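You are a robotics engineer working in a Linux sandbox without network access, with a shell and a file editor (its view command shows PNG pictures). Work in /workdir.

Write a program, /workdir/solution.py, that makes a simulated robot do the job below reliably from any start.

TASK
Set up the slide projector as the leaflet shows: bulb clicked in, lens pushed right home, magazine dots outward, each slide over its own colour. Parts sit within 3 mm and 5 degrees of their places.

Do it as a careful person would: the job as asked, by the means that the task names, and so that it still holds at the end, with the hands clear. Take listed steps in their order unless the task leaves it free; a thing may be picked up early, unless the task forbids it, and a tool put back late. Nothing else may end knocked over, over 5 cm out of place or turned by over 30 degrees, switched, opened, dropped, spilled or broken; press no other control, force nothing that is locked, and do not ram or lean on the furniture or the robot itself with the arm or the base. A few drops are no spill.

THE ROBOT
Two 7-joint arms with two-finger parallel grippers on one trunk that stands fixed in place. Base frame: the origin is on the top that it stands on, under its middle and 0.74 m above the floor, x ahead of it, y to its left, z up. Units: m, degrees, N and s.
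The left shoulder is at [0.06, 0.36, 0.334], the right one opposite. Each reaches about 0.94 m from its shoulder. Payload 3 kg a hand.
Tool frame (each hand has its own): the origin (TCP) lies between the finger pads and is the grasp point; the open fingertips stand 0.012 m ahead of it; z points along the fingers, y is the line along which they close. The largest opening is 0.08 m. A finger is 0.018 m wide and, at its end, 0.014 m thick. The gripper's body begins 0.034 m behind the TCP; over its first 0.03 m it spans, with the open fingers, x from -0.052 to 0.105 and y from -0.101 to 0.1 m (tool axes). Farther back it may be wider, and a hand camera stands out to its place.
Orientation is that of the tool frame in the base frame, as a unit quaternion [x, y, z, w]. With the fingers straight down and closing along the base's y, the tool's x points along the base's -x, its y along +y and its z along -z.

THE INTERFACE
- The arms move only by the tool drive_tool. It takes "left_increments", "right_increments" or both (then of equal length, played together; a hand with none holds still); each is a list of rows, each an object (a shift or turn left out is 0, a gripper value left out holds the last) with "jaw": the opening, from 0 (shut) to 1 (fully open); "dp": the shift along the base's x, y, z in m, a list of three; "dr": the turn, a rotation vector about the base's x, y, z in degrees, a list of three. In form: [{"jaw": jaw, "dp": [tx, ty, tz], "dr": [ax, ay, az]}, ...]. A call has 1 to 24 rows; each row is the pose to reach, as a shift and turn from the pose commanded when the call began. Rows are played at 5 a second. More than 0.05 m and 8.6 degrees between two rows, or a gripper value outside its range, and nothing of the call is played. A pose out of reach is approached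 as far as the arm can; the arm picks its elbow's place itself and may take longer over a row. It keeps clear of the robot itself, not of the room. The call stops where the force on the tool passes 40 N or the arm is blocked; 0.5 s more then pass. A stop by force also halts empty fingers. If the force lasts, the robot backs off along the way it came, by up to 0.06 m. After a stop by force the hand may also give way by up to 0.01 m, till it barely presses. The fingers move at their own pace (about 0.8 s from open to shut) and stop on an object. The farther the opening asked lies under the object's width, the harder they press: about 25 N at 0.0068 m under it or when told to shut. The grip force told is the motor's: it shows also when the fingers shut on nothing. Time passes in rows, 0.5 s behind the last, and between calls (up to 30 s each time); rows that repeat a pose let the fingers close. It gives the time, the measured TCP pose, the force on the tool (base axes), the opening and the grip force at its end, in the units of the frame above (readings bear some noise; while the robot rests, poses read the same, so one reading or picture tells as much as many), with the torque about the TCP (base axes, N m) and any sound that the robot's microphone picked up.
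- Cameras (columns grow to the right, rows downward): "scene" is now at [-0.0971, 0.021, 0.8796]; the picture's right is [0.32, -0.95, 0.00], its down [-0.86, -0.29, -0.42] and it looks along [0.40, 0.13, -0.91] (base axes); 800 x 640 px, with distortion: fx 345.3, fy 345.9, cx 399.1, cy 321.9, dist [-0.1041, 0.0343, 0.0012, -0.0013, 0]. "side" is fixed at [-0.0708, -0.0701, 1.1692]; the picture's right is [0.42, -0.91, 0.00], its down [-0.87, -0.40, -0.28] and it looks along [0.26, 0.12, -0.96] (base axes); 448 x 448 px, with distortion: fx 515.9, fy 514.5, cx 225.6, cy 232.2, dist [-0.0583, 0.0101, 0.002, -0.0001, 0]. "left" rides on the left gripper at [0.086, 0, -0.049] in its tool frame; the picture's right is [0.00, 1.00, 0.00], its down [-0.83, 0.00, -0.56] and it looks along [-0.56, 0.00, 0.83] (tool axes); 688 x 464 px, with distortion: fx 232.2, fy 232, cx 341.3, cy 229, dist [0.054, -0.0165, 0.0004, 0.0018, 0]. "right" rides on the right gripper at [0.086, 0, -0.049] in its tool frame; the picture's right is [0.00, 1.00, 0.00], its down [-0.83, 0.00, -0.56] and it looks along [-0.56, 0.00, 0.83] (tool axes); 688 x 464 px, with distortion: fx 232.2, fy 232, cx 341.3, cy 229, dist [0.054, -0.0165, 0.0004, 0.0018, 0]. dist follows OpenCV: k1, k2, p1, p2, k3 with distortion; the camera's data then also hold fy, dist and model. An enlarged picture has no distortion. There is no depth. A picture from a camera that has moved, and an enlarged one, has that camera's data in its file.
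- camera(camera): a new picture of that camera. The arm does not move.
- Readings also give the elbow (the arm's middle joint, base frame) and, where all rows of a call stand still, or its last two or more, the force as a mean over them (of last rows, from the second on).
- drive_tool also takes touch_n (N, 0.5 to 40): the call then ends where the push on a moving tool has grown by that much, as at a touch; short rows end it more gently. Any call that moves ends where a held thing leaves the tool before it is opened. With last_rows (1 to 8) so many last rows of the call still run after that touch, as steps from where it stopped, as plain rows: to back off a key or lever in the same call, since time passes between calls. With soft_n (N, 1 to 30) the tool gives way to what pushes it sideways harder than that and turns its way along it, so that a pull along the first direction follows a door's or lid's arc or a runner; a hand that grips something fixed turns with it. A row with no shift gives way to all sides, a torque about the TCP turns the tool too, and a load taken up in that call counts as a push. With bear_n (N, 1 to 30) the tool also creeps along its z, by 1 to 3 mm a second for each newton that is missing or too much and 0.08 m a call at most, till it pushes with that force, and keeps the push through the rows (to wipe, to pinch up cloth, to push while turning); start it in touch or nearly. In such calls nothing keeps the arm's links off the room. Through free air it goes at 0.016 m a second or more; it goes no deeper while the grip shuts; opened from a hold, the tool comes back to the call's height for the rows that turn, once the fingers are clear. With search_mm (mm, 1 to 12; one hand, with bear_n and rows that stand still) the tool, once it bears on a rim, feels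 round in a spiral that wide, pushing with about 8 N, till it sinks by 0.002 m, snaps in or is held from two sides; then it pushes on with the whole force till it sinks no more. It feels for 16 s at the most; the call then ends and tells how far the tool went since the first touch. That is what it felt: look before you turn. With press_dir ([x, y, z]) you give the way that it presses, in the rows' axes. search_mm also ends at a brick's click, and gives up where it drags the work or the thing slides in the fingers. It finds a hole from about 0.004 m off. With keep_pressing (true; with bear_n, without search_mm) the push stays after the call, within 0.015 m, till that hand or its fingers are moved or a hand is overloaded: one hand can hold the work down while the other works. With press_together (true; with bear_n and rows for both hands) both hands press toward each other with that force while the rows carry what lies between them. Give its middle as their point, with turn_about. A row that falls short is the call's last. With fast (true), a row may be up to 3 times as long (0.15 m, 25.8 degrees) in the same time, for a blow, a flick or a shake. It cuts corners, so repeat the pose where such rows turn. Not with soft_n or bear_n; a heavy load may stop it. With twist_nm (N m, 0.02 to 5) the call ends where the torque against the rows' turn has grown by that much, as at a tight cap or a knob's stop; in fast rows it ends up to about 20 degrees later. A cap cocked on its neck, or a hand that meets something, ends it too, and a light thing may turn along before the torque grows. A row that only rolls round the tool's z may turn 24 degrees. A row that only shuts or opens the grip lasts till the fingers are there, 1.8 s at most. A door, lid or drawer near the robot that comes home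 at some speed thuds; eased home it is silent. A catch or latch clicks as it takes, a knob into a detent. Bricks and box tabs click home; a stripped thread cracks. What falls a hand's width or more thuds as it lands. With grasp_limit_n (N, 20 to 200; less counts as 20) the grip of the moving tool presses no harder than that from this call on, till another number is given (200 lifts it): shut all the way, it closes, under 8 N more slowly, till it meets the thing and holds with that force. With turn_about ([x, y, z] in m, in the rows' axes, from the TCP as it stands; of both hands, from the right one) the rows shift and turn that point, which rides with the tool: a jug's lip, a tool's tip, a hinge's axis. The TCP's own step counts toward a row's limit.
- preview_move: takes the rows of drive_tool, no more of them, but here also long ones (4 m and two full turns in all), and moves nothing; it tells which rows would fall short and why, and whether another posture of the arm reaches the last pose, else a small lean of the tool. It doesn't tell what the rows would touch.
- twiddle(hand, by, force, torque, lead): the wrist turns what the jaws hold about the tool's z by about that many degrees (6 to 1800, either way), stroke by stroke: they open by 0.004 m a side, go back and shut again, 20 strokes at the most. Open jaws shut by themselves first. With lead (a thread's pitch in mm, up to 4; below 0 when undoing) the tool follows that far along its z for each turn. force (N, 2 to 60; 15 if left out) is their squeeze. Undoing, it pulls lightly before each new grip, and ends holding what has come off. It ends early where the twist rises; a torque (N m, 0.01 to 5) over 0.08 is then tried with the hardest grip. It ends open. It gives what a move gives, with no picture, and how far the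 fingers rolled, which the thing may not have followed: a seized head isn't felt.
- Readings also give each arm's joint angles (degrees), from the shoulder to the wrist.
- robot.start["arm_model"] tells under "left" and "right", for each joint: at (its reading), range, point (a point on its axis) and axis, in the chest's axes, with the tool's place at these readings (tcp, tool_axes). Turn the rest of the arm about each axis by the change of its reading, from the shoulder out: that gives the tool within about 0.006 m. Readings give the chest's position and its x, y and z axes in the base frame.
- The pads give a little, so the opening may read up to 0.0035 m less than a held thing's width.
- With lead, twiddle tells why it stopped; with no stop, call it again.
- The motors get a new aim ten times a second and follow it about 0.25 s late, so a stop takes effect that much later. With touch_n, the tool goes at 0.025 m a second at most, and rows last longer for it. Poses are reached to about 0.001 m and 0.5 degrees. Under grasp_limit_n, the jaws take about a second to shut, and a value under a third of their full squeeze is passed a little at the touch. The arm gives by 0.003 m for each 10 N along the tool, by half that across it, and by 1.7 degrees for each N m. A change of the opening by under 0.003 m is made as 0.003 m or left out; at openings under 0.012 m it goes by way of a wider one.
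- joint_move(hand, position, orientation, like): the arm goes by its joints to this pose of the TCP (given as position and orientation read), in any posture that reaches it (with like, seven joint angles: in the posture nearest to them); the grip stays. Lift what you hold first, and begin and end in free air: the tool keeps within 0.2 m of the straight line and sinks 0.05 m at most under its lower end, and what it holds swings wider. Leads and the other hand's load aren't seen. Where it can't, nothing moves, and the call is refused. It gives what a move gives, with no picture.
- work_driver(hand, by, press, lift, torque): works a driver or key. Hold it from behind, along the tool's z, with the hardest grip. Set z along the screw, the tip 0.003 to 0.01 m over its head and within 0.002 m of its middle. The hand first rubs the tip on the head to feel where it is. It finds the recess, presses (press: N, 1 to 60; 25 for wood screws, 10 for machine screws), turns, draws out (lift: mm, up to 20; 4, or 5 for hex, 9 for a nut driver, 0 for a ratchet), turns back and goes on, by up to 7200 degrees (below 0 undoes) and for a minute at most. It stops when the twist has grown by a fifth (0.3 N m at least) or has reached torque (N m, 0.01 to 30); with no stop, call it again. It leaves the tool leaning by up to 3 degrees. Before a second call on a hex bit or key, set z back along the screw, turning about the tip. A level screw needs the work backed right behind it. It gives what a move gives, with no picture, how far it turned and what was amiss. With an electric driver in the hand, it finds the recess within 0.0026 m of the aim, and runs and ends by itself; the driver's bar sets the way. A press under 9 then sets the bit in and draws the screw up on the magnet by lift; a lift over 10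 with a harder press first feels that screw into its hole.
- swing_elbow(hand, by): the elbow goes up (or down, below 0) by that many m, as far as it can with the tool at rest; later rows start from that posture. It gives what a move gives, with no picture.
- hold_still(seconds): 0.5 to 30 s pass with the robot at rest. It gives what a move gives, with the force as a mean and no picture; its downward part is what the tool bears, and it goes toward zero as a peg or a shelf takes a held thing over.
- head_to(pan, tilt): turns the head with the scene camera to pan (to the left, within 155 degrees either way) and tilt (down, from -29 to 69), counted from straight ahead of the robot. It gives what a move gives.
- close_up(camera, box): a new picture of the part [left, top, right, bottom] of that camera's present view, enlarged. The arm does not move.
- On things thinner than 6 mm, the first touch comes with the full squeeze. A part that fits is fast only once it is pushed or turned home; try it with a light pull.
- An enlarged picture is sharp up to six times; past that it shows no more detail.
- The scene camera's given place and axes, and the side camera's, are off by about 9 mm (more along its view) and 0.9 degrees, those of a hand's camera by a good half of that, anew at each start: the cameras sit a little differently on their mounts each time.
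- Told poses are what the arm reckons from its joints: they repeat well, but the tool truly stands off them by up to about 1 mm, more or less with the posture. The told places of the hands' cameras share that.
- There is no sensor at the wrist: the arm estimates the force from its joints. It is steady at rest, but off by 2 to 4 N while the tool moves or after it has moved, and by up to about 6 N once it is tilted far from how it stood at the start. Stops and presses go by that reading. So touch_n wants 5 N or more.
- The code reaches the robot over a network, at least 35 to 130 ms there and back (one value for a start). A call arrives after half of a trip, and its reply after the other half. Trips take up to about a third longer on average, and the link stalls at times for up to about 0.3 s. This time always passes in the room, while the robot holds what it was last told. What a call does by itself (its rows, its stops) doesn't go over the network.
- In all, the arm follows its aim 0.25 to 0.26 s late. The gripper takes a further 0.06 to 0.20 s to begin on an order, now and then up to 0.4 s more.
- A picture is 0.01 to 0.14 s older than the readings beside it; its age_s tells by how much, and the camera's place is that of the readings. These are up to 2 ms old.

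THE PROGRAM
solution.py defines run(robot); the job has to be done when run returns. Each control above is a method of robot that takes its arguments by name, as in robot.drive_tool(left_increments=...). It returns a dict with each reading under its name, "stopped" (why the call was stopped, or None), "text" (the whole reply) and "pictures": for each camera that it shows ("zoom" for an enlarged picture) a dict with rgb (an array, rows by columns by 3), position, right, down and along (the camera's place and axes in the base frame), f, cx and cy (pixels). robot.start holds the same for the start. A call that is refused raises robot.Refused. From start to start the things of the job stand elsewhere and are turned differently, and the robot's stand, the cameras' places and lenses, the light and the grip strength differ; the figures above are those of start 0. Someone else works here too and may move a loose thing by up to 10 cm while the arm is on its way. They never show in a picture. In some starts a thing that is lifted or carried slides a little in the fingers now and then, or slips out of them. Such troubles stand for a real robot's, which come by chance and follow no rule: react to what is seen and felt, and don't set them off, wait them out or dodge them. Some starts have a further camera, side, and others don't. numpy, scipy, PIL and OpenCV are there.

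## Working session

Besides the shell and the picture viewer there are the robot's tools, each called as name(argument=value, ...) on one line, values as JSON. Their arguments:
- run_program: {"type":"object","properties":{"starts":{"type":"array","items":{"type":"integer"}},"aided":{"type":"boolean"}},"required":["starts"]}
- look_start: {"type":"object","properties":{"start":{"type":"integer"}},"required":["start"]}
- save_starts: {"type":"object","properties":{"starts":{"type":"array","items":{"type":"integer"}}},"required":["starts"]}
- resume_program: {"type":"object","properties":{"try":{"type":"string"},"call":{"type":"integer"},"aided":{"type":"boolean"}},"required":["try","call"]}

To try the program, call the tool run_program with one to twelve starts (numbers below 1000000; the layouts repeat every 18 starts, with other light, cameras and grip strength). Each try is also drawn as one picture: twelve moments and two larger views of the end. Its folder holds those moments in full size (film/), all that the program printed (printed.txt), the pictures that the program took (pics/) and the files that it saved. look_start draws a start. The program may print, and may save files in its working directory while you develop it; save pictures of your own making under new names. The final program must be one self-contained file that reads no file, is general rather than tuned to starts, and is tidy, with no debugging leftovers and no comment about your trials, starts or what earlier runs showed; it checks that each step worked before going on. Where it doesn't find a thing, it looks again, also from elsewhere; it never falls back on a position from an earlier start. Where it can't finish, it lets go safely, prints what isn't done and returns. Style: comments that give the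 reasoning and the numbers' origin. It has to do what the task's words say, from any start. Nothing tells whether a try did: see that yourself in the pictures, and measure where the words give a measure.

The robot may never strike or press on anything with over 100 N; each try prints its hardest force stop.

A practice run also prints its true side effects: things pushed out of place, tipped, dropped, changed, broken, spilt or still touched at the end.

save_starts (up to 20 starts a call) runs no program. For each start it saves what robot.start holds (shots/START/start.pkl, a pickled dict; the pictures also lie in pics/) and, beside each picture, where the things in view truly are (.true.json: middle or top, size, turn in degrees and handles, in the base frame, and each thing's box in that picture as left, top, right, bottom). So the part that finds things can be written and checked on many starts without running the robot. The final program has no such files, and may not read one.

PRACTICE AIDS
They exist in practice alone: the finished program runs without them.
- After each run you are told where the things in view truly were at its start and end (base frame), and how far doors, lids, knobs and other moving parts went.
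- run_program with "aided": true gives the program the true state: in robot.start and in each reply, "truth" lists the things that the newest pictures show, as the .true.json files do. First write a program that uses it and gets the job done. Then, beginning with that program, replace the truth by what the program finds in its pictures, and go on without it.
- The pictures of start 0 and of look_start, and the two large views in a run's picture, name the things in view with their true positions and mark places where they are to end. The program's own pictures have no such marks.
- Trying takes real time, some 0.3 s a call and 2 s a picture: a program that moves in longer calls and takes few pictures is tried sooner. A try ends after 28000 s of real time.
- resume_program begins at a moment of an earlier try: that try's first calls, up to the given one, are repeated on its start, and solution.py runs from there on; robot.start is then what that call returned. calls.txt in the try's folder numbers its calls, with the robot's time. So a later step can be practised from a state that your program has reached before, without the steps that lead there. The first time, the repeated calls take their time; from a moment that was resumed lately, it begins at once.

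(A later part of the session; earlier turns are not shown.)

```bash
cd /workdir && cat src/job.py
```

```text
# ---------------------------------------------------------------- doing the job
TOUCH = 8  # N; twice the error of the force reading, and half of what shoves the projector along the table
CLICK = (22, 32)  # N; the bulb's socket takes it at some 15, and no push fit needs over 30
DOTS = np.array([[PITCH * (k - 2), -29.3, 17.5] for k in range(5)]) / 1000  # their middles, in the magazine's frame


class Job(Scout):
    allotted = False  # whether the dots of the magazine in its tray have been read

    def move(self, hand, poses, step=0.02, **options):
        trouble = self.rig.glide(hand, poses, step, **options)
        if trouble:
            raise Setback(f"the {hand} hand didn't get there: {trouble}")

    def withdraw(self, hand):
        """Draw the open fingers straight back, slowly at first; where the arm can't follow that, lift them off."""
        rig, tool = self.rig, self.rig.tool(hand)
        rig.glide(hand, [tool @ shift(z=-back) for back in (0.003, 0.008, 0.015, 0.025, HOVER)])
        if apart(rig.tool(hand), tool)[0] < CLEAR - 0.01:
            rig.glide(hand, [shift(z=up) @ rig.tool(hand) for up in (0.005, 0.015, CLEAR)], 0.01, touch_n=TOUCH)

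    def grasp(self, hand, part, T, grip, visit):
        """From the visit's first pose, close the fingers on the part, which was seen at T."""
        rig = self.rig
        hold, opening = visit.choice
        tool = T @ hold
        try:
            self.move(hand, [tool @ shift(z=-0.06)])
            if isinstance(part, Plate) and abs(hold[0, 2]) > 0.9:
                # Beside a plate that lies flat, the fingertips feel for the ground and stay just clear of it.
                self.move(hand, [tool @ shift(z=-0.004)], 0.005, touch_n=TOUCH)
                if rig.glide(hand, [tool @ shift(z=0.008)], 0.0007, touch_n=TOUCH):
                    hold = hold @ shift(z=(inv(tool) @ rig.tool(hand))[2, 3] - 0.0005)
            if rig.glide(hand, [T @ hold], 0.005, touch_n=TOUCH):
                self.snags.append(T @ hold)
                raise Setback(f"something is in the way of the fingers at the {part.name}")
            rig.jaws(hand, 0)
            if not self.fills(hand, grip):
                rig.jaws(hand, opening)
                raise Setback(f"the fingers missed the {part.name}")
        except Setback:
            rig.glide(hand, [tool @ shift(z=-HOVER)], 0.01)
            part.sure = False
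            raise
        self.failures.pop()
        part.holder, part.T, part.grip, part.fast = hand, inv(hold), grip, False

    def fills(self, hand, grip):
        """Whether the opening fits this grip. The pads give by up to 3.5 mm; on a slide, by one."""
        return max(grip.width - 0.004, 0.001) < self.rig.width(hand) < grip.width + 0.002

    def pick(self, part, aside=False):
        rig = self.rig
        self.empty_hands()
        for _ in range(6):
            _, hand, grip, visit = self.plan_pick(part, aside=aside)
            if hand is None:
                self.clear_way(part)
                continue
            self.park(OTHER[hand])
            self.visit(hand, visit, visit.choice[1])
            before = self.where(part)
            self.find(hand, part)
            distance, angle = apart(before, self.where(part))
            if distance < 0.006 and angle < 5 and self.has_room(hand, part, *visit.choice):
                break
            self.failures.pop()
        else:
            raise Setback(f"no hand gets at the {part.name}")
        # A part that is in its seat, or on the way in, comes out the way it went in.
        home, mouth = self.where(part.home), np.array(part.entry[-1]) / 1000
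        offset = (inv(home) @ self.where(part) - part.seat)[:3, 3]
        inside = np.linalg.norm(np.cross(offset, unit(mouth))) < 0.008 and 0 < (mouth - offset) @ unit(mouth) < 0.08
        out = home[:3, :3] @ unit(mouth) * ((mouth - offset) @ unit(mouth)) if inside else 0.006 * Z
        self.grasp(hand, part, self.where(part), grip, visit)
        part.sure = part.level or not isinstance(part, Plate)  # an edge-on look tells enough only of a plate that stood level
        self.move(hand, [shift(*way) @ rig.tool(hand) for way in (0.002 * unit(out), out, out + 0.054 * Z)], 0.01)

    def empty_hands(self):
        for hand in OTHER:
            for part in self.load(hand):
                self.set_down(part)

    def has_room(self, hand, part, hold, opening):
        """Whether the way to this hold is still free, once the things close to it have been measured too."""
        tool = self.where(part) @ hold
        boxes, halves = stacked(hand_boxes(opening))
        boxes = np.array(sampled([tool @ shift(z=-HOVER), tool]))[:, None] @ boxes

        def gap(other):
            return box_gap(boxes, halves, *stacked(placed(self.where(other), other.boxes))).min()

        others = [other for other in self.known() if other is not part and other.holder not in OTHER]
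        for other in others:
            if other.holder is None and not other.sure and gap(other) < 0.012:
                self.refine(hand, other)
        return all(gap(other) > 0 for other in others)

    def clear_way(self, part):
        """Where a neighbour leaves no room to take a part, set that neighbour aside; its turn comes later anyway."""
        others = [other for other in self.steps if other is not part and other.holder is None and not isinstance(other, Plate)]
        for other in sorted(others, key=lambda other: apart(other.T, self.where(part))[0])[:2]:
            if self.plan_pick(part, [other])[1] and self.plan_pick(other, aside=True)[1]:
                self.pick(other, aside=True)
                self.check_hold(other)
                return self.set_down(other)
        raise Setback(f"no hand has room to take the {part.name}")

    def check_hold(self, part):
        """See how the part lies in the fingers. It can slide between the pads, and swing about their line."""
        hand = part.holder
        self.rig.rest()
        if self.rig.width(hand) < 0.001:
            self.lose(part)
            raise Setback(f"the {part.name} has slipped out")
        if part.edge_on():
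            return
        tool, T = self.rig.tool(hand), self.where(part)
        sighting = self.measure(self.picture(hand, part, 0.008), part, [0.002, 0.0003, 0.002, 1, 3, 1], 0.005, tool)
        if part.blindness(inv(part.T)):
            aside = np.cross(sighting.T[:3, 3] - T[:3, 3], unit(T[:3, 3] - apply(tool, HAND_EYE)))
            part.sure &= shows(part, sighting) and np.linalg.norm(aside) < 0.0015
            return
        if sighting.found < part.least + 0.12:
            pads = tool @ shift(z=PAD)
            swings = [pads @ turn("y", angle) @ inv(pads) @ T for angle in (0, 12, -12, 25, -25, 40, -40, 55, -55, 75, -75)]
            wider = self.climb(self.picture(hand, part, 0.025), part, swings, [0.005, 0.0005, 0.005, 2, 8, 2], 0.01, 0.00025,
                               lambda sighting: sighting.found * min(sighting.share, 0.6), 15, pads)[1]
            sighting = wider if wider.found > 1.5 * sighting.found else sighting  # among so many poses, chance does more
        if not shows(part, sighting):
            part.grip = part.grip._replace(cost=np.inf)
            raise Setback(f"the {part.name} has slipped")
        distance, angle = apart(sighting.T, T)
        if distance > 0.0012 or angle > 1.7:  # less than that is the fit's own scatter
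            self.note(part, sighting.T, hand)
        part.sure = not part.blindness(inv(part.T))

    def end_shows(self, plate):
        """Whether a plate that stands edge-on to the hand's camera ends where it should, against a dark ground."""
        shot, T = self.picture(plate.holder, plate, 0.008), self.where(plate)
        tips = apply(T, SIGNS * plate.boxes[0][1] * [0, 1, 1])
        tip = tips[np.argmin(shot.project(tips)[:, 1])]
        beyond = unit(np.cross(shot.pose[:3, 0], tip - shot.eye))
        along = np.arange(-0.005, 0.004, 0.0002)
        shown = shot.sample(shot.channels, shot.project(tip + along[:, None] * beyond))
        ended = np.linalg.norm((shown - shown[:5].mean(0)) * [0.4, 1, 1], axis=1) > 0.25  # shade mustn't pass for the end
        if not shot.sees(tip[None], self.screens(tip, plate))[0] or not (ended.any() or plate.level):
            return True
        # Its corner is rounded by 0.2 mm; what the other hand has measured may be off by a further millimetre.
        return abs(along[np.argmax(ended)] + 0.0002) < (0.0014 if plate.level else 0.0024)

    def show_side(self, part):
        """Where a part stands edge-on or end-on to its holder's camera, only the other one sees how it lies."""
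        hand, side = part.holder, np.sign(FOOT[part.holder][1])
        # The fingers point toward the other arm or ahead, one above the other.
        ways = [(dip / 25, [shift(x, side * 0.05, 0.22) @ turn("z", -side * heading) @ turn("y", 90 + dip) @ turn("z", roll)], None)
                for x in (0.32, 0.42) for heading in (0, 45, 90) for dip in (10, 25, 40) for roll in (90, -90)]
        visit = self.best_visit(self.space(hand), ways, self.hull(hand))
        if visit.poses is None:
            raise Setback(f"the {part.name} can't be held up")
        self.park(OTHER[hand])
        self.visit(hand, visit)
        T, pads = self.where(part), self.rig.tool(hand) @ shift(z=PAD)
        viewer = self.view(corners(placed(T, part.boxes)), np.sign(pads[2, 1]) * pads[:3, 1], 0.18, part)
        swings = [pads @ turn("y", angle) @ inv(pads) @ T for angle in (0, 15, -15, 30, -30)]
        sighting = self.climb(self.picture(viewer, part, 0.02), part, swings, [0.005, 0.001, 0.005, 1, 8, 1], 0.012, 0.00025,
                              lambda sighting: sighting.found * min(sighting.share, 0.8), 10, pads)[1]
        if sighting.share < 0.5 or not shows(part, sighting):
            raise Setback(f"the {viewer} hand doesn't see the {part.name}")
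        self.failures.pop()
        self.note(part, sighting.T, hand)
        part.sure = True

    def set_down(self, part):
        rig, hand = self.rig, part.holder
        visit = self.plan_rest(part)
        if visit.poses is None:
            raise Setback(f"there is no room to set the {part.name} down")
        self.park(OTHER[hand])
        self.visit(hand, visit)
        low = visit.poses[-1]
        if not rig.glide(hand, [shift(z=0.008) @ low], 0.004, touch_n=TOUCH):
            rig.glide(hand, [shift(z=-0.026) @ low], 0.0015, touch_n=TOUCH)
        self.failures.pop()
        rig.jaws(hand, rig.width(hand) + 0.012)
        self.note(part, visit.choice, None)
        part.level = part.sure = False
        self.withdraw(hand)
        self.find(hand, part)

    def hand_over(self, part, grip, give, take):
        rig, giver, taker = self.rig, part.holder, OTHER[part.holder]
        self.park(taker)
        self.visit(giver, give)
        self.check_hold(part)
        self.visit(taker, take, take.choice[1])
        sighting = self.measure(self.picture(taker, part, 0.005), part, [0.0015] * 3 + [1.5] * 3, 0.005)
        if not shows(part, sighting):
            raise Setback(f"the {taker} hand doesn't see the {part.name}")
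        width = part.grip.width
        self.grasp(taker, part, sighting.T, grip, take)
        self.failures.pop()
        rig.jaws(giver, width + 0.008)
        self.withdraw(giver)

    def check_home(self, hand, part, near):
        """Measure the part's home anew, as a whole or near the seat, which is what the hand has to hit."""
        home = part.home
        around = placed(pose(part.seat[:3, 3]), [box(-70, 70, -70, 70, -35, 10)]) if near else home.boxes
        shot = self.rig.shot(hand, corners(placed(self.where(home), around)))
        spread, reach = ([0.001, 0.001, 0.0005, 0.1, 0.1, 0.2], 0.003) if near else ([0.003, 0.003, 0.0007, 0.1, 0.1, 1], 0.007)
        sighting = self.measure(shot, home, spread, reach, seeds=range(3))
        if sighting.share > 0.1 and sighting.found > home.least:
            self.note(home, sighting.T, home.holder)
        elif sighting.share > 0.1 and not near:
            home.sure = False
            raise Setback(f"the {home.name} isn't where it was")

    def push_home(self, hand, part, landing, feel):
        """From the mouth of its seat, ease the part in until it touches. Gives whether that was at the end."""
        rig = self.rig
        *_, near, seated = self.entry_poses(part, landing, part.T)
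        way, depth = unit(seated[:3, 3] - near[:3, 3]), apart(seated, near)[0]

        def short():
            return (seated[:3, 3] - rig.tool(hand)[:3, 3]) @ way

        def astray():
            return np.linalg.norm(np.cross(seated[:3, 3] - rig.tool(hand)[:3, 3], way))

        def push(distance, step, force):
            return rig.glide(hand, [shift(*way * distance) @ rig.tool(hand)], step, touch_n=force)

        rig.sounds.clear()
        if not rig.glide(hand, [near, near, shift(*way * -0.004) @ seated], 0.003, touch_n=TOUCH):
            push(0.012, 0.001, TOUCH)
        if feel and short() > part.slack and rig.width(hand) > 0.001:
            rig.do("drive_tool", **{hand + "_increments": [{"dp": [0, 0, 0]}] * 2}, bear_n=TOUCH, search_mm=4, press_dir=way.tolist())
            if short() < depth - 0.008 and astray() < 0.005:
                push(short() + 0.008, 0.001, TOUCH)
        for force in CLICK if part.name == "bulb" and short() < 0.009 and astray() < 0.005 else ():  # its base is 11 mm long
            if "snap" not in rig.sounds:
                push(0.014, 0.001, force)
        if astray() < 0.005 and ("snap" in rig.sounds if part.name == "bulb" else short() < part.slack):
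            return True
        rig.glide(hand, [shift(*way * (short() - depth)) @ rig.tool(hand)], 0.005)
        return False

    def put_in(self, part, visit):
        rig, hand, landing = self.rig, part.holder, visit.choice
        self.park(OTHER[hand])
        self.visit(hand, visit)
        self.check_hold(part)
        self.check_home(hand, part, False)
        way = self.entry_poses(part, landing, part.T)[:-1]
        self.move(hand, way, 0.005, touch_n=TOUCH)
        edge_on = part.edge_on()
        try:
            for feel in (False, True):
                self.check_hold(part)
                if not part.sure or edge_on and not self.end_shows(part):
                    raise Setback(f"the {part.name} seems to have slipped")
                self.check_home(hand, part, True)
                if self.push_home(hand, part, landing, feel):
                    break
            else:
                raise Setback(f"the {part.name} doesn't go in")
        except Setback:
            rig.glide(hand, way[::-1], 0.01)
            raise
        self.failures.pop()
        rig.jaws(hand, part.grip.width + part.play)
        part.holder, part.T = part.home, part.seat @ turn("z", round(yaw_of(landing)))
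        part.fast, part.level, part.sure = True, False, False
        self.withdraw(hand)
        self.check_home(hand, part, True)
        if edge_on:
            self.inspect(part)
        else:
            sighting = self.measure(self.picture(hand, part, 0.006), part, [0.002] * 3 + [2] * 3, 0.006)
            if not shows(part, sighting):
                raise Setback(f"the {part.name} doesn't show in its place")
            self.note(part, sighting.T, part.home)
        if not self.sits_home(part):
            raise Setback(f"the {part.name} isn't right home")

    def sits_home(self, part):
        """Whether a part, as just measured, is in its seat; then it counts as put in.

        The seat holds a part true, so the bounds only allow for the measuring. The bulb has to have clicked.
        """
        seen = inv(self.where(part.home)) @ self.where(part)
        seat = min((part.seat @ turn("z", round(yaw_of(landing))) for _, landing in part.landings), key=lambda T: apart(T, seen)[1])
        distance, angle = apart(seat, seen)
        part.sure = distance < 0.0035 and angle < 8 and (part.fast or part.name != "bulb")
        if part.sure:
            part.holder, part.T, part.level = part.home, seat, True
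        return part.sure

    def read_dots(self, magazine):
        """The colours along the side of the magazine that is taken for its front, or None if it is bare."""
        T = self.where(magazine)
        hand = self.view(apply(T, DOTS), -T[:3, 1], 0.2, magazine)
        self.find(hand, magazine)
        shot = self.picture(hand, magazine, 0.03)
        dots = shot.project(apply(self.where(magazine), DOTS[:, None] + 0.003 * SIGNS * [1, 0, 1]))
        # Shade dims and tints all the dots alike, so only their differences count.
        shown = shot.sample(Colours(shot).channels, dots).mean(1)
        shown -= shown.mean(0)
        if shown[:, 1].std() < 0.25:  # in warmth the dots scatter by 0.8, a bare side by 0.02
            return None
        return max(itertools.permutations(COLOURS), key=lambda order: (shown * [PAINTS[colour][:3] for colour in order]).sum())

    def face_dots(self, magazine):
        """The magazine's two sides differ only by the dots; look until they have been seen."""
        for _ in range(2):
            try:
                if self.read_dots(magazine):
                    return
            except Setback:
                if magazine.T is None:
                    raise
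            magazine.T = magazine.T @ HALF_TURN

    def install(self, part):
        """Take a part and put it in, with changes of grip if need be."""
        if not part.home.sure:
            self.inspect(part.home)
        if part.holder not in OTHER and not (part.sure or part.level and part.holder is None):
            self.inspect(part)
            if self.sits_home(part):
                return
        if part.name == "magazine" and part.holder is None:
            self.face_dots(part)
        for changes in range(6):
            if part.holder not in OTHER:
                self.pick(part)
            self.check_hold(part)
            if not part.sure:
                self.show_side(part)
            visit = self.seat_visit(part.holder, part, part.T, part.grip.width) if part.seats_with(part.grip) else NOWHERE
            bearable = visit.cost - 3 * changes  # each change of grip makes the next one less welcome
            if bearable > (HANDOVER_COST + 3 if isinstance(part, Plate) else RELAY_COST):
                cost, *meeting = self.plan_handover(part) if isinstance(part, Plate) else [np.inf]
                if cost + HANDOVER_COST < bearable:
                    self.hand_over(part, *meeting)
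                    continue
                if visit.poses is None or not isinstance(part, Plate):
                    self.set_down(part)
                    continue
            return self.put_in(part, visit)
        raise Setback(f"no hand can put the {part.name} in")

    def allot_slots(self, magazine):
        """Read the dots of the magazine in its tray; each slide belongs over its own colour."""
        order = self.read_dots(magazine)
        if order is None:
            magazine.T, magazine.sure = magazine.T @ HALF_TURN, False
            raise Setback("the magazine's dots don't face outward")
        for dot, colour in zip(DOTS, order):
            self.kit[colour + " slide"].seat[0, 3] = dot[0]
        self.allotted = True

    def recover(self):
        """See what the hands still hold, and where everything else is."""
        rig = self.rig
        rig.rest()
        for hand in OTHER:
            for part in self.load(hand):
                part.level = part.sure = False
                if rig.width(hand) < 0.001:
                    self.lose(part)
        self.survey()
        if any(part.holder in OTHER and part.grip.cost == np.inf for part in self.steps):
            self.empty_hands()

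    def todo(self):
        return [part for part in self.steps if not (part.holder is part.home and part.sure)]

    def next_part(self):
        """The leaflet leaves the slides' order free, so one that is easy to get at goes first."""
        todo = self.todo()
        if todo[0].home.name != "magazine":
            return todo[0]
        for part in todo:
            if part.holder is not None:
                return part
        costs = []
        for part in todo:
            costs.append(self.plan_pick(part)[0])
            if costs[-1] < 10:
                break
        return todo[int(np.argmin(costs))]

    def prepare(self):
        """Get the arms out of the head's view, over whatever may stand there, and align the hands' cameras."""
        self.unseen = [box(420, 800, -500, 500, 0, 268), box(50, 650, -700, 700, 0, 120)]
        self.park_both()
        for hand in OTHER:
            if not self.rig.calibrate(hand):
                raise Setback(f"the {hand} camera doesn't make out the fingers")
        self.rig.do("head_to", pan=0, tilt=66)

    def work(self):
        """Go on from whatever state things are in, until a last look from the head finds nothing amiss."""
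        magazine = self.kit["magazine"]
        if self.table is None:
            self.prepare()
        for _ in range(3):
            self.recover()
            if not self.todo():
                return
            while self.todo():
                if magazine in self.todo():
                    self.allotted = False
                if self.todo()[0].home is magazine and not self.allotted:
                    self.allot_slots(magazine)
                self.install(self.next_part())

    def run(self):
        """Give up only after a dozen setbacks with no step gained."""
        setbacks, least = 0, len(self.steps)
        while setbacks < 12:
            try:
                self.work()
                break
            except Setback as setback:
                print(f"Setback: {setback}.")
                setbacks = setbacks + 1 if len(self.todo()) >= least else 1
                least = min(least, len(self.todo()))
        for leave in (self.empty_hands, self.park_both):
            try:
                leave()
            except Setback as setback:
                print(f"Setback: {setback}.")
        left = ", ".join(part.name for part in self.todo())
        print(f"Not done: {left}." if left else "The projector is set up.")


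def run(robot):
    Job(Rig(robot)).run()
```

```bash
cd /workdir && cat src/kit.py src/parts.py; cat t48.py
```

```text
# ---------------------------------------------------------------- how each part is held and where it goes
Grip = namedtuple("Grip", "T width cost")  # the tool in the part's frame, and the part's width there
PAD = 0.003  # the pads' middle lies this far ahead of the TCP, and 9 mm behind the fingertips
HAND_EYE = np.array([0.086, 0, -0.049])  # where a hand's camera rides
HALF_TURN = turn("z", 180)
ROUND_ABOUT = [turn("z", angle) for angle in range(0, 360, 12)]
COLOURS = ("red", "white", "blue", "yellow", "green")  # as the leaflet has them, from the projector's back
STEEP = (0, 10, -10, 20, -20, 29, -29, 40, -40, 52, -52)  # the camera meets the table at 30, the rear block at 53


def mm(x=0.0, y=0.0, z=0.0):
    return shift(x / 1000, y / 1000, z / 1000)


def grips(at, closing, approach, width, leans=(0,), cost=0.0, pad=(0, 0)):
    """Grips on this point of a part, either way round, leaning about the closing line.

    The point lies in the pads' middle, or else so many mm off it along the tool's x and z.
    """
    return [Grip(pose(np.array(at) / 1000, np.column_stack([np.cross(y, approach), y, approach]))
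                 @ turn("y", lean) @ mm(-pad[0], 0, -pad[1]) @ shift(z=-PAD), width / 1000, cost + (lean / 40) ** 2)
            for y in (closing, -closing) for lean in leans]


class Part:
    """A thing on the table, with the stances in which it may rest there, the usual one first.

    `least` is the share of its edges that a picture must show: true fits find more, and false ones less.
    `rolls` lists the turns that leave a round part as it was, `alike` those that the edges don't tell. `grips` serve to put a part in, `spare` ones only
    to get it out of a tight place. `seat` is its place in the frame of its `home`, and `entry` gives the offsets
    (mm) by which it gets there, from far to near. `landings` are the poses, relative to the seat, in which it
    may be let go, each with a cost, and `play` is how far (m) the fingers open for that. It may be let go if it
    stops short by no more than `slack` (m).
    """

    def __init__(self, name, shape, boxes, least=0.5, stances=(SAME,), grips=(), spare=(), rolls=(SAME,),
                 alike=(SAME,), home=None, seat=None, entry=(), landings=None, play=0.008, slack=0.003):
        self.name, self.shape, self.boxes, self.least = name, shape, boxes, least
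        self.stances, self.rolls, self.alike = list(stances), rolls, alike
        self.leans = []  # further stances, for a fallen part
        self.jams = [SAME]  # poses, relative to the seat, in which it may stick
        self.grips, self.spare = ([grip._replace(cost=grip.cost + 2.5 * self.blindness(grip.T)) for grip in some if self.clears(grip)]
                                  for some in (grips, spare))
        self.home, self.seat, self.entry, self.play, self.slack = home, seat, entry, play, slack
        self.landings = landings or [(0.0, roll) for roll in rolls]
        self.holder = None  # the hand that holds it, or its home once it is put in
        self.T = None  # its pose, relative to the holder if it has one
        self.grip = None  # by which a hand holds it
        self.level = True  # whether it is known to stand in its usual stance
        self.sure = False  # whether a hand's camera has measured it where it stands
        self.fast = False  # whether it was pushed home
        self.last = None  # where it was last known to be
        self.decoys = []  # places where it seemed to be, but wasn't

    def seats_with(self, grip):
        return any(grip is other for other in self.grips)

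    def edge_on(self):
        return False

    def levelled(self, T):
        """The pose nearest to T in which it stands in its usual stance."""
        stance = max((self.stances[0] @ same for same in (*self.alike, *self.rolls)), key=lambda S: S[2, :3] @ T[2, :3])
        return shift(*T[:2, 3]) @ turn("z", yaw_of(T @ inv(stance))) @ stance

    def blindness(self, hold):
        """From 0 to 1, how nearly the hand's camera sees only a round part's thick end, which doesn't tell how it leans."""
        off_axis = np.degrees(np.arccos(unit(apply(hold, HAND_EYE))[2]))
        return max(1 - off_axis / 22, 0) * (len(self.rolls) > 1)

    def clears(self, grip):
        boxes, halves = stacked(HAND_BOXES)
        return box_gap((grip.T @ boxes)[None], halves, *stacked(self.boxes))[0] > 0.003


class Plate(Part):
    """A slide or glass. It goes in the way round that it stands in its rack, unless that is hard."""

    def __init__(self, name, colour, size, rounding, glass, by_faces, by_edges, **seating):
        thickness, side, self.pitch = size  # the pitch is that of the slots in its rack
        top, leans = side / 2 - 6, (0, 15, -15, 30, -30)  # the fingers' shanks then stay above its neighbours
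        holds = grips((0, 0, top), X, -Z, thickness, leans, by_faces) + grips((0, 0, top - 4), Y, -Z, side, leans, by_edges)
        holds += grips((0, 0, -top), X, Z, thickness, (0,), by_faces + 2)
        spare = []
        for way in (1, -1):
            for slant in np.radians((-12, 0, 12, 24, 36, 48, 60, 72)):
                holds += grips((0, way * top, top), X, -np.cos(slant) * Z - np.sin(slant) * way * Y, thickness, (0,), by_faces + 2)
            # If it lies flat, the fingertips take its edges just clear of the table.
            for closing in (Y, Z):
                spare += grips((way * (10 - thickness / 2), 0, 0), closing, -way * X, side, (0,), 6)
        # In its rack it stands 4 mm above the table.
        stances = [mm(z=side / 2 + 4), mm(z=thickness / 2) @ turn("y", 90)]
        super().__init__(name, plate_shape(colour, thickness, side, rounding, glass),
                         [box(-thickness / 2, thickness / 2, -side / 2, side / 2, -side / 2, side / 2)], 0.5, stances, holds, spare,
                         alike=[flip @ turn("x", angle) for flip in (SAME, HALF_TURN) for angle in range(0, 360, 90 if glass else 180)],
                         landings=[(0.0, SAME), (6.0, HALF_TURN)], play=0.005, slack=0.004, **seating)
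        self.leans = [mm(z=side / 2 * np.cos(np.radians(lean)) + 4) @ turn("y", lean) for lean in (30, 60)]
        self.jams += [mm(z=10) @ turn("x", swing) for swing in (20, -20, 45, -45, 70, -70)]

    def seats_with(self, grip):
        return True

    def edge_on(self):
        """Whether a hand holds it by its faces."""
        return self.holder in OTHER and abs(self.T[1, 0]) > 0.9


def make_kit():
    """All the things by name, the easiest to tell first, and the parts in the leaflet's order."""
    projector = Part("projector", projector_shape(), PROJECTOR_BOXES, 0.33)
    bulb = Part("bulb", bulb_shape(), [box(-14, 14, -14, 14, -17.6, 28.5), box(-8, 8, -8, 8, -28.5, -17.6)], 0.42,
                stances=[mm(z=14) @ turn("y", -90), mm(z=36.6)], rolls=ROUND_ABOUT,
                grips=grips((0, 0, 14), Y, -Z, 28) + grips((2, 0, 5), Y, -X, 28, (0, 12, -12, 25, -25, 45, -45), 1)
                + grips((4, 0, 12), Y, -X, 28, (52, -52), 2),
                spare=[grip for z, width, cost in ((16, 28, 3), (-5, 28, 3), (-17, 25, 5))
                       for grip in grips((3, 0, z), Y, -X, width, STEEP, cost)]
                + [grip for x in (0, 5, -5) for grip in grips(O, Z, -X, 57, (0,), 3, (x, 5))],
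                home=projector, seat=mm(SOCKET_X, AXIS_Y, 87.3), entry=[(0, 0, 45), (0, 0, 16)])
    condenser, heat_filter = (
        Plate(name, colour, (thickness, 52, 44), 0.8, 20, 2, 0, home=projector, seat=mm(x, AXIS_Y, AXIS_Z), entry=[(0, 0, 68), (0, 0, 31)])
        for name, colour, thickness, x in (("condenser", "grey", 10, CONDENSER_X), ("heat filter", "jade", 5, FILTER_X)))
    cover = Part("cover", cover_shape(), [box(-62, 62, -40, 40, 0, 78), box(-25, 25, -7, 7, 78, 96)],
                 grips=grips((0, 0, 89), Y, -Z, 14) + grips((0, 0, 92), Y, -Z, 14, (15, -15, 30, -30), 0.5)
                 + grips((0, 0, 89), X, -Z, 50, (0,), 1.5), spare=grips((0, 0, 92), X, -Z, 50, (15, -15, 30, -30), 3),
                 home=projector, seat=mm(-55, AXIS_Y, 50), entry=[(0, 0, 90), (0, 0, 74)], landings=[(0.0, SAME), (0.0, HALF_TURN)])
    lens = Part("lens", lens_shape(), [box(-18, 18, -18, 18, -36, 4), box(-23, 23, -23, 23, 4, 36)], 0.46,
                stances=[mm(z=23) @ turn("y", -90)], rolls=ROUND_ABOUT,
                grips=grips((2, 0, 21), Y, -X, 46, (0, 15, -15, 30, -30, 45, -45)),
                spare=grips((2, 0, -15), Y, -X, 36, STEEP, 3) + grips((2, 0, 0), Z, -X, 72, (0,), 4),
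                home=projector, seat=mm(74, AXIS_Y, AXIS_Z) @ turn("y", 90), entry=[(48, 0, 45), (48, 0, 0), (44, 0, 0)])
    # The cover stands in the way of the hand's body, so the magazine lands on its outer edge, leaning outward.
    magazine = Part("magazine", magazine_shape(), [box(-59, 59, -29, 29, 0, 28)], 0.4,
                    grips=grips((33, 0, 24), Y, -Z, 58, (0, 10, -10)) + grips((-25, 0, 22), Y, -Z, 58, (0, 25, -25), 3),
                    spare=[grip for x in (0, 30, -30) for grip in grips((x, 0, 20), Y, -Z, 58, (0, 20, -20, 40, -40), 3)]
                    + [grip._replace(T=turn("x", lean) @ mm(0, 24 * np.sin(np.radians(lean))) @ grip.T) for lean in (8, -8)
                       for x in (33, -33) for grip in grips((x, 0, 24), Y, -Z, 58, (0,), 6)],
                    alike=(SAME, HALF_TURN), home=projector, seat=mm(0, TRAY_Y, 50), entry=[(0, 0, 60), (0, 0, 15)], play=0.009,
                    landings=[(lean / 8, mm(0, -28.6) @ turn("x", lean) @ mm(0, 29)) for lean in (7, 9, 11)])
    red, white, blue, yellow, green = slides = [
        Plate(colour + " slide", colour, (3, 50, 36), 1, 0, 0, 6, home=magazine, seat=mm(PITCH * (k - 2), 0, 29), entry=[(0, 0, 70), (0, 0, 29)])
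        for k, colour in enumerate(COLOURS)]
    slope = np.degrees(np.arctan2(265, 148.5))
    leaflet = Part("leaflet", leaflet_shape(), placed(mm(0, -96.5) @ turn("x", slope), [box(-210, 210, 0, 304, -25, 3)])
                   + [box(-210, 210, -40, 100, 0, 95), box(-210, 210, 10, 100, 0, 190), box(-210, 210, 45, 100, 0, 268)])
    block = Part("lamp block", block_shape(), [box(-30, 30, -30, 30, 0, 19)])
    things = [leaflet, projector, cover, magazine, lens, red, blue, yellow, green, heat_filter, white, condenser, bulb, block]
    return {part.name: part for part in things}, [bulb, condenser, heat_filter, cover, lens, magazine, *slides]


# ---------------------------------------------------------------- the parts
# All sizes are in mm. They were measured by fitting these edge models to enlarged pictures.
X, Y, Z = np.eye(3)
O = np.zeros(3)
DARK, WARM, COOL = (-1, 0, 0), (0, 1, 0), (0, -1, 0)  # tones, against the wood


def fingers_shape(width):
    """The fingers' clearest lines as the hand's own camera sees them, in the tool frame."""
    s = Shape(0.7)
    for side in (1, -1):
        for a, b in (((9, 9.3, -5), (9, 9.3, 7)), ((9, 14.26, -5), (9, 14.15, 7)), ((9, 1.5, 9.5), (9, 12.5, 9.5)),
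                     ((-9, 1.5, -5.4), (-9, 6.5, -5.4)), ((8, 7.96, -6), (-8, 7.96, -6)),
                     ((9.2, 16.08, -7), (9.2, 24.5, -20)), ((9.2, 8.58, -7), (9.2, 15.4, -18)),
                     ((-9.2, 8.6, -7), (-9.2, 14.5, -18))):
            s.line(*((np.array([a, b]) + Y * width * 500) * [1, side, 1]), X, X)
    return s


def feet_shape():
    """The outline of the arms' foot plates on the table, as the head's camera sees it."""
    outline = [(72, 0), (69, 20), (60.5, 37.5), (48, 52.5), (34.5, 62.5), (24, 69.5), (15, 83), (9, 90), (3, 94), (-5, 94),
               (-135, 68), (-146, 51), (-152, 33), (-154.5, 15), (-154.5, -15), (-152, -33), (-146, -51), (-135, -70)]
    s = Shape(3.0)
    for foot in FOOT.values():
        points = [foot * 1000 + [x, -y * np.sign(foot[1]), 0] for x, y in outline]
            s.line(a, b, Z, Z)
    return s


AXIS_Y, AXIS_Z = 42, 84  # the projector's optical axis, in its frame: x toward the lens, z up from the table
SOCKET_X, CONDENSER_X, FILTER_X, TRAY_Y = -93, -54, -18, -54
PITCH = 22  # of the magazine's slots and dots
WINDOW = (17.3, 11.5)  # half the width and height of a slide's picture


def projector_shape():
    s = Shape()
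    s.block(-125, 125, -95, 95, -10, 50, 6)
    s.block(-113, 3, AXIS_Y - 36, AXIS_Y + 36, 47, 58.2, 2.5)
    s.block(-113, 3, AXIS_Y - 36, AXIS_Y + 36, 50, 51, outline=True)
    socket = np.array([SOCKET_X, AXIS_Y, 0])
    s.drum(socket, "z", 13, 58, 70, hides=False)
    s.drum(socket, "z", 13, 58, 66.5, rims=(False, False), flanks=False)
    s.ring(socket, "z", 8.2, 70, (0, 1), (-1, 1))
    for side in (1, -1):
        for x, half in ((CONDENSER_X, 8.4), (FILTER_X, 5.9)):
            back = [(30.5, 58), (30.5, 83.8), (28.6, 83.8), (26.4, 80.4), (26.4, 58)]
            s.bar([(AXIS_Y + side * y, z) for y, z in back], x - half, x + half, "yzx")
            for way in (1, -1):
                cheek = [(0, 58), (0, 83.8), (0.8, 83.8), (3, 80.4), (3, 58)]
                s.bar([(x + way * (half - d), z) for d, z in cheek], AXIS_Y + side * 20.2, AXIS_Y + side * 26.4, "xzy")
        wall = [(0, 50), (0, 59), (2.2, 59), (4.1, 56.6), (4.1, 50)]
        s.bar([(side * (64 - d), z) for d, z in wall], TRAY_Y - 34.2, TRAY_Y + 34.2, "xzy")
        s.bar([(TRAY_Y + side * (34.2 - d), z) for d, z in wall], -60, 60, "yzx", ends=False)
    s.block(14, 36, AXIS_Y - 34, AXIS_Y + 34, 45, 118, 3)
    s.block(13.7, 15, AXIS_Y - 17, AXIS_Y + 17, 72, 96)
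    barrel = np.array([0, AXIS_Y, AXIS_Z])
    s.drum(barrel, "x", 24.5, 36, 78, rims=(False, True), hides=False)
    s.drum(barrel, "x", 24.5, 36, 73.5, rims=(False, False), flanks=False)
    s.ring(barrel, "x", 20.5, 78, (0, 1), (-1, 1))
    s.ring(barrel, "x", 18.5, 76, (-1, 1), (-1, 0))
    # Only what shows whether or not the parts are in.
    s.paint("enamel", 75, 117, -87, 5, 50, 50)
    s.paint("enamel", -117, -75, -87, -5, 50, 50)
    s.paint("enamel", 10, 117, 87, 87, 50, 50)
    for way in (1, -1):
        s.paint("not enamel", way * 150, way * 150, -80, 0, 25, 25)
        s.paint("not enamel", 10, 110, way * 120, way * 120, 25, 25)
    return s


PROJECTOR_BOXES = ([box(-125, 125, -95, 95, 0, 50), box(-113, 3, 6, 78, 50, 58), box(-106, -80, 29, 55, 58, 70),
                    box(14, 36, 8, 76, 50, 118), box(36, 78, 17.5, 66.5, 50, 100), box(36, 78, 26, 58, 100, 108.5),
                    box(-64, 64, -88.2, -84, 50, 59), box(-64, 64, -24, -19.8, 50, 59),
                    box(-64, -60, -84, -24, 50, 59), box(60, 64, -84, -24, 50, 59)]
                   + [box(x - half, x + half, AXIS_Y + side * 20, AXIS_Y + side * 30.5, 58, 84)
                      for x, half in ((CONDENSER_X, 8.4), (FILTER_X, 5.9)) for side in (1, -1)])


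def bulb_shape():
    """Along z: base, flange, glass, cap."""
    s = Shape(1.0)
    s.drum(O, "z", 7.8, -27.6, -17.6, rims=(True, False))
    s.ring(O, "z", 6.9, -28.5, (0, -1), (1, -1))
    s.drum(O, "z", 12.2, -17.6, -12.6)
    s.drum(O, "z", 13.9, -8, 20, rims=(False, False), tone=COOL)
    s.ring(O, "z", 13.9, 18.2, (1, 0), (1, 0))
    s.ring(O, "z", 7, 20, (1, 0), (0, 1), 6.8, tone=np.add(COOL, DARK))
    s.paint("brass", -3, 3, -3, 3, -25, -18)
    s.paint("black", -4, 4, -4, 4, 24, 24)
    s.paint("glass", -7, 7, -7, 7, -2, 10)
    return s


def lens_shape():
    """Along z: the tube, then the ribbed ring with the glass in its end."""
    s = Shape(1.5)
    s.drum(O, "z", 18, -34.5, 4)
    s.ring(O, "z", 16.5, -36, (0, -1), (1, -1))
    s.drum(O, "z", 22.8, 4, 34.8)
    s.ring(O, "z", 17.8, 35.8, (0, 1), (0, 1))
    s.paint("black", -13, 13, -13, 13, 14, 28)
    s.paint("steel", -8, 8, -8, 8, -28, -12)
    for way in (1, -1):
        s.paint("not black", 0, 0, way * 42, way * 42, 10, 30)
        s.paint("not steel", 0, 0, way * 35, way * 35, -30, -10)
    return s


def plate_shape(colour, thickness, side, rounding, glass=0.0):
    """A square frame, x across it."""
    s = Shape(1.0)
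    s.paint(colour, 0, 0, -22, 22, side / 2 - 1.5, side / 2 - 1.5)
    s.paint("not " + colour, 0, 0, -22, 22, side / 2 + 8, side / 2 + 8)
    for way in (1, -1):
        s.paint(colour, 0, 0, way * (side / 2 - 2), way * (side / 2 - 2), 20 if colour == "grey" else 4, 20)
        s.paint("not " + colour, way * (thickness / 2 + 5), way * (thickness / 2 + 5), -18, 18, side / 2 + 3, side / 2 + 3)
    s.block(-thickness / 2, thickness / 2, -side / 2, side / 2, -side / 2, side / 2, rounding)
    # Seen edge-on, only its corners tell where it lies in its plane, so they get many points.
    for y, z in SIGNS[:4, 1:]:
        corner = (y * Y + z * Z) * (side / 2 - 0.3 * rounding)
        s.edge(corner + np.linspace(-1, 1, 12)[:, None] * (thickness / 2 - rounding) * X, X, y * Y, z * Z)
    for way in (1, -1):
        if glass:
            s.ring(O, "x", glass, way * thickness / 2, (0, way), (0, way))
        else:
            window = [(way * thickness / 2, y * WINDOW[0], z * WINDOW[1]) for y, z in ((1, 1), (1, -1), (-1, -1), (-1, 1), (1, 1))]
            for a, b in zip(window, window[1:]):
                s.line(a, b, way * X, way * X, printed=True)
    return s


def cover_shape():
    s = Shape()
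    s.block(-62, 62, -40, 40, 0, 78)
    s.block(-25, 25, -7, 7, 73, 96, 2.5)
    s.paint("black", -18, 18, -3, 3, 91, 91)
    for way in (1, -1):
        s.paint("enamel", way * 42, way * 56, -34, 34, 78, 78)
        s.paint("enamel", -56, 56, way * 34, way * 34, 78, 78)
    return s


def magazine_shape():
    """The dots are on its -y side."""
    s = Shape()
    for k in range(-2, 4):
        back, front = max((k - 1) * PITCH + 2, -59), min(k * PITCH - 2, 59)
        top = ([(back, 26), (back + 2, 28)] if k > -2 else [(back, 28)]) + (
            [(front - 2, 28), (front, 26)] if k < 3 else [(front, 28)])
        s.bar([(back, 0)] + top + [(front, 0)], -26.2, 26.2, "xzy", ends=False)
    for side in (1, -1):
        s.bar([(side * y, z) for y, z in ((29, 0), (29, 28), (27.6, 28), (26.2, 26.2), (26.2, 0))], -59, 59, "yzx")
    s.paint("black", -54, 54, -24, 24, 26, 26)
    for way in (1, -1):
        s.paint("not black", -54, 54, way * 45, way * 45, 14, 14)
        s.paint("not black", way * 75, way * 75, -24, 24, 14, 14)
    return s


def block_shape():
    """The wooden block with a hole for the bulb."""
    s = Shape(2.0)
    s.block(-30, 30, -30, 30, 0, 19)
    s.ring(O, "z", 8.5, 19, (0, 1), (0, 1))
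    s.paint("hole", -3, 3, -3, 3, 19, 19)
    for way in (1, -1):
        s.paint("pine", way * 24, way * 24, -24, 24, 19, 19)
        s.paint("pine", -12, 12, way * 24, way * 24, 19, 19)
    return s


def leaflet_shape():
    """A card folded to a roof, the printed side toward -y."""
    s = Shape(6.0)
    s.bar([(-96.5, 0), (52, 265), (96.5, 0)], -210, 210, "yzx")
    for z in (10, 50, 90):
        y = -96.5 + z * 148.5 / 265
        s.paint("white", -195, 195, y, y, z, z)
        s.paint("not wood", -195, 195, y, y, z, z)
    # The wall behind may be as pale as the card, so only the table serves to tell where it ends.
    s.paint("wood", -195, 195, -115, -115, 0, 0)
    s.paint("wood", -230, -230, -90, -70, 0, 0)
    s.paint("wood", 230, 230, -90, -70, 0, 0)
    return s
from dv import *
import glob
J=loadstate(sorted(glob.glob('runs/032_start6/s*.pkl'))[-1]); p=J.kit['yellow slide']; print(p.T.round(4),p.level,p.sure,len(J.failures))
for hand in OTHER:
    sp=J.space(hand,[p])
    print(hand,[(i,round(J.pick_visit(sp,p,J.where(p),g).cost,1)) for i,g in enumerate(p.grips) if J.pick_visit(sp,p,J.where(p),g).poses])
    print(hand,'seat',[(i,round(c,1)) for i,g in enumerate(p.grips) for c in [J.seat_visit(hand,p,inv(g.T),g.width).cost] if c<99])
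for q in J.known(): print(q.name,(J.where(q)[:3,3]*1000).round(),end='; ')
```

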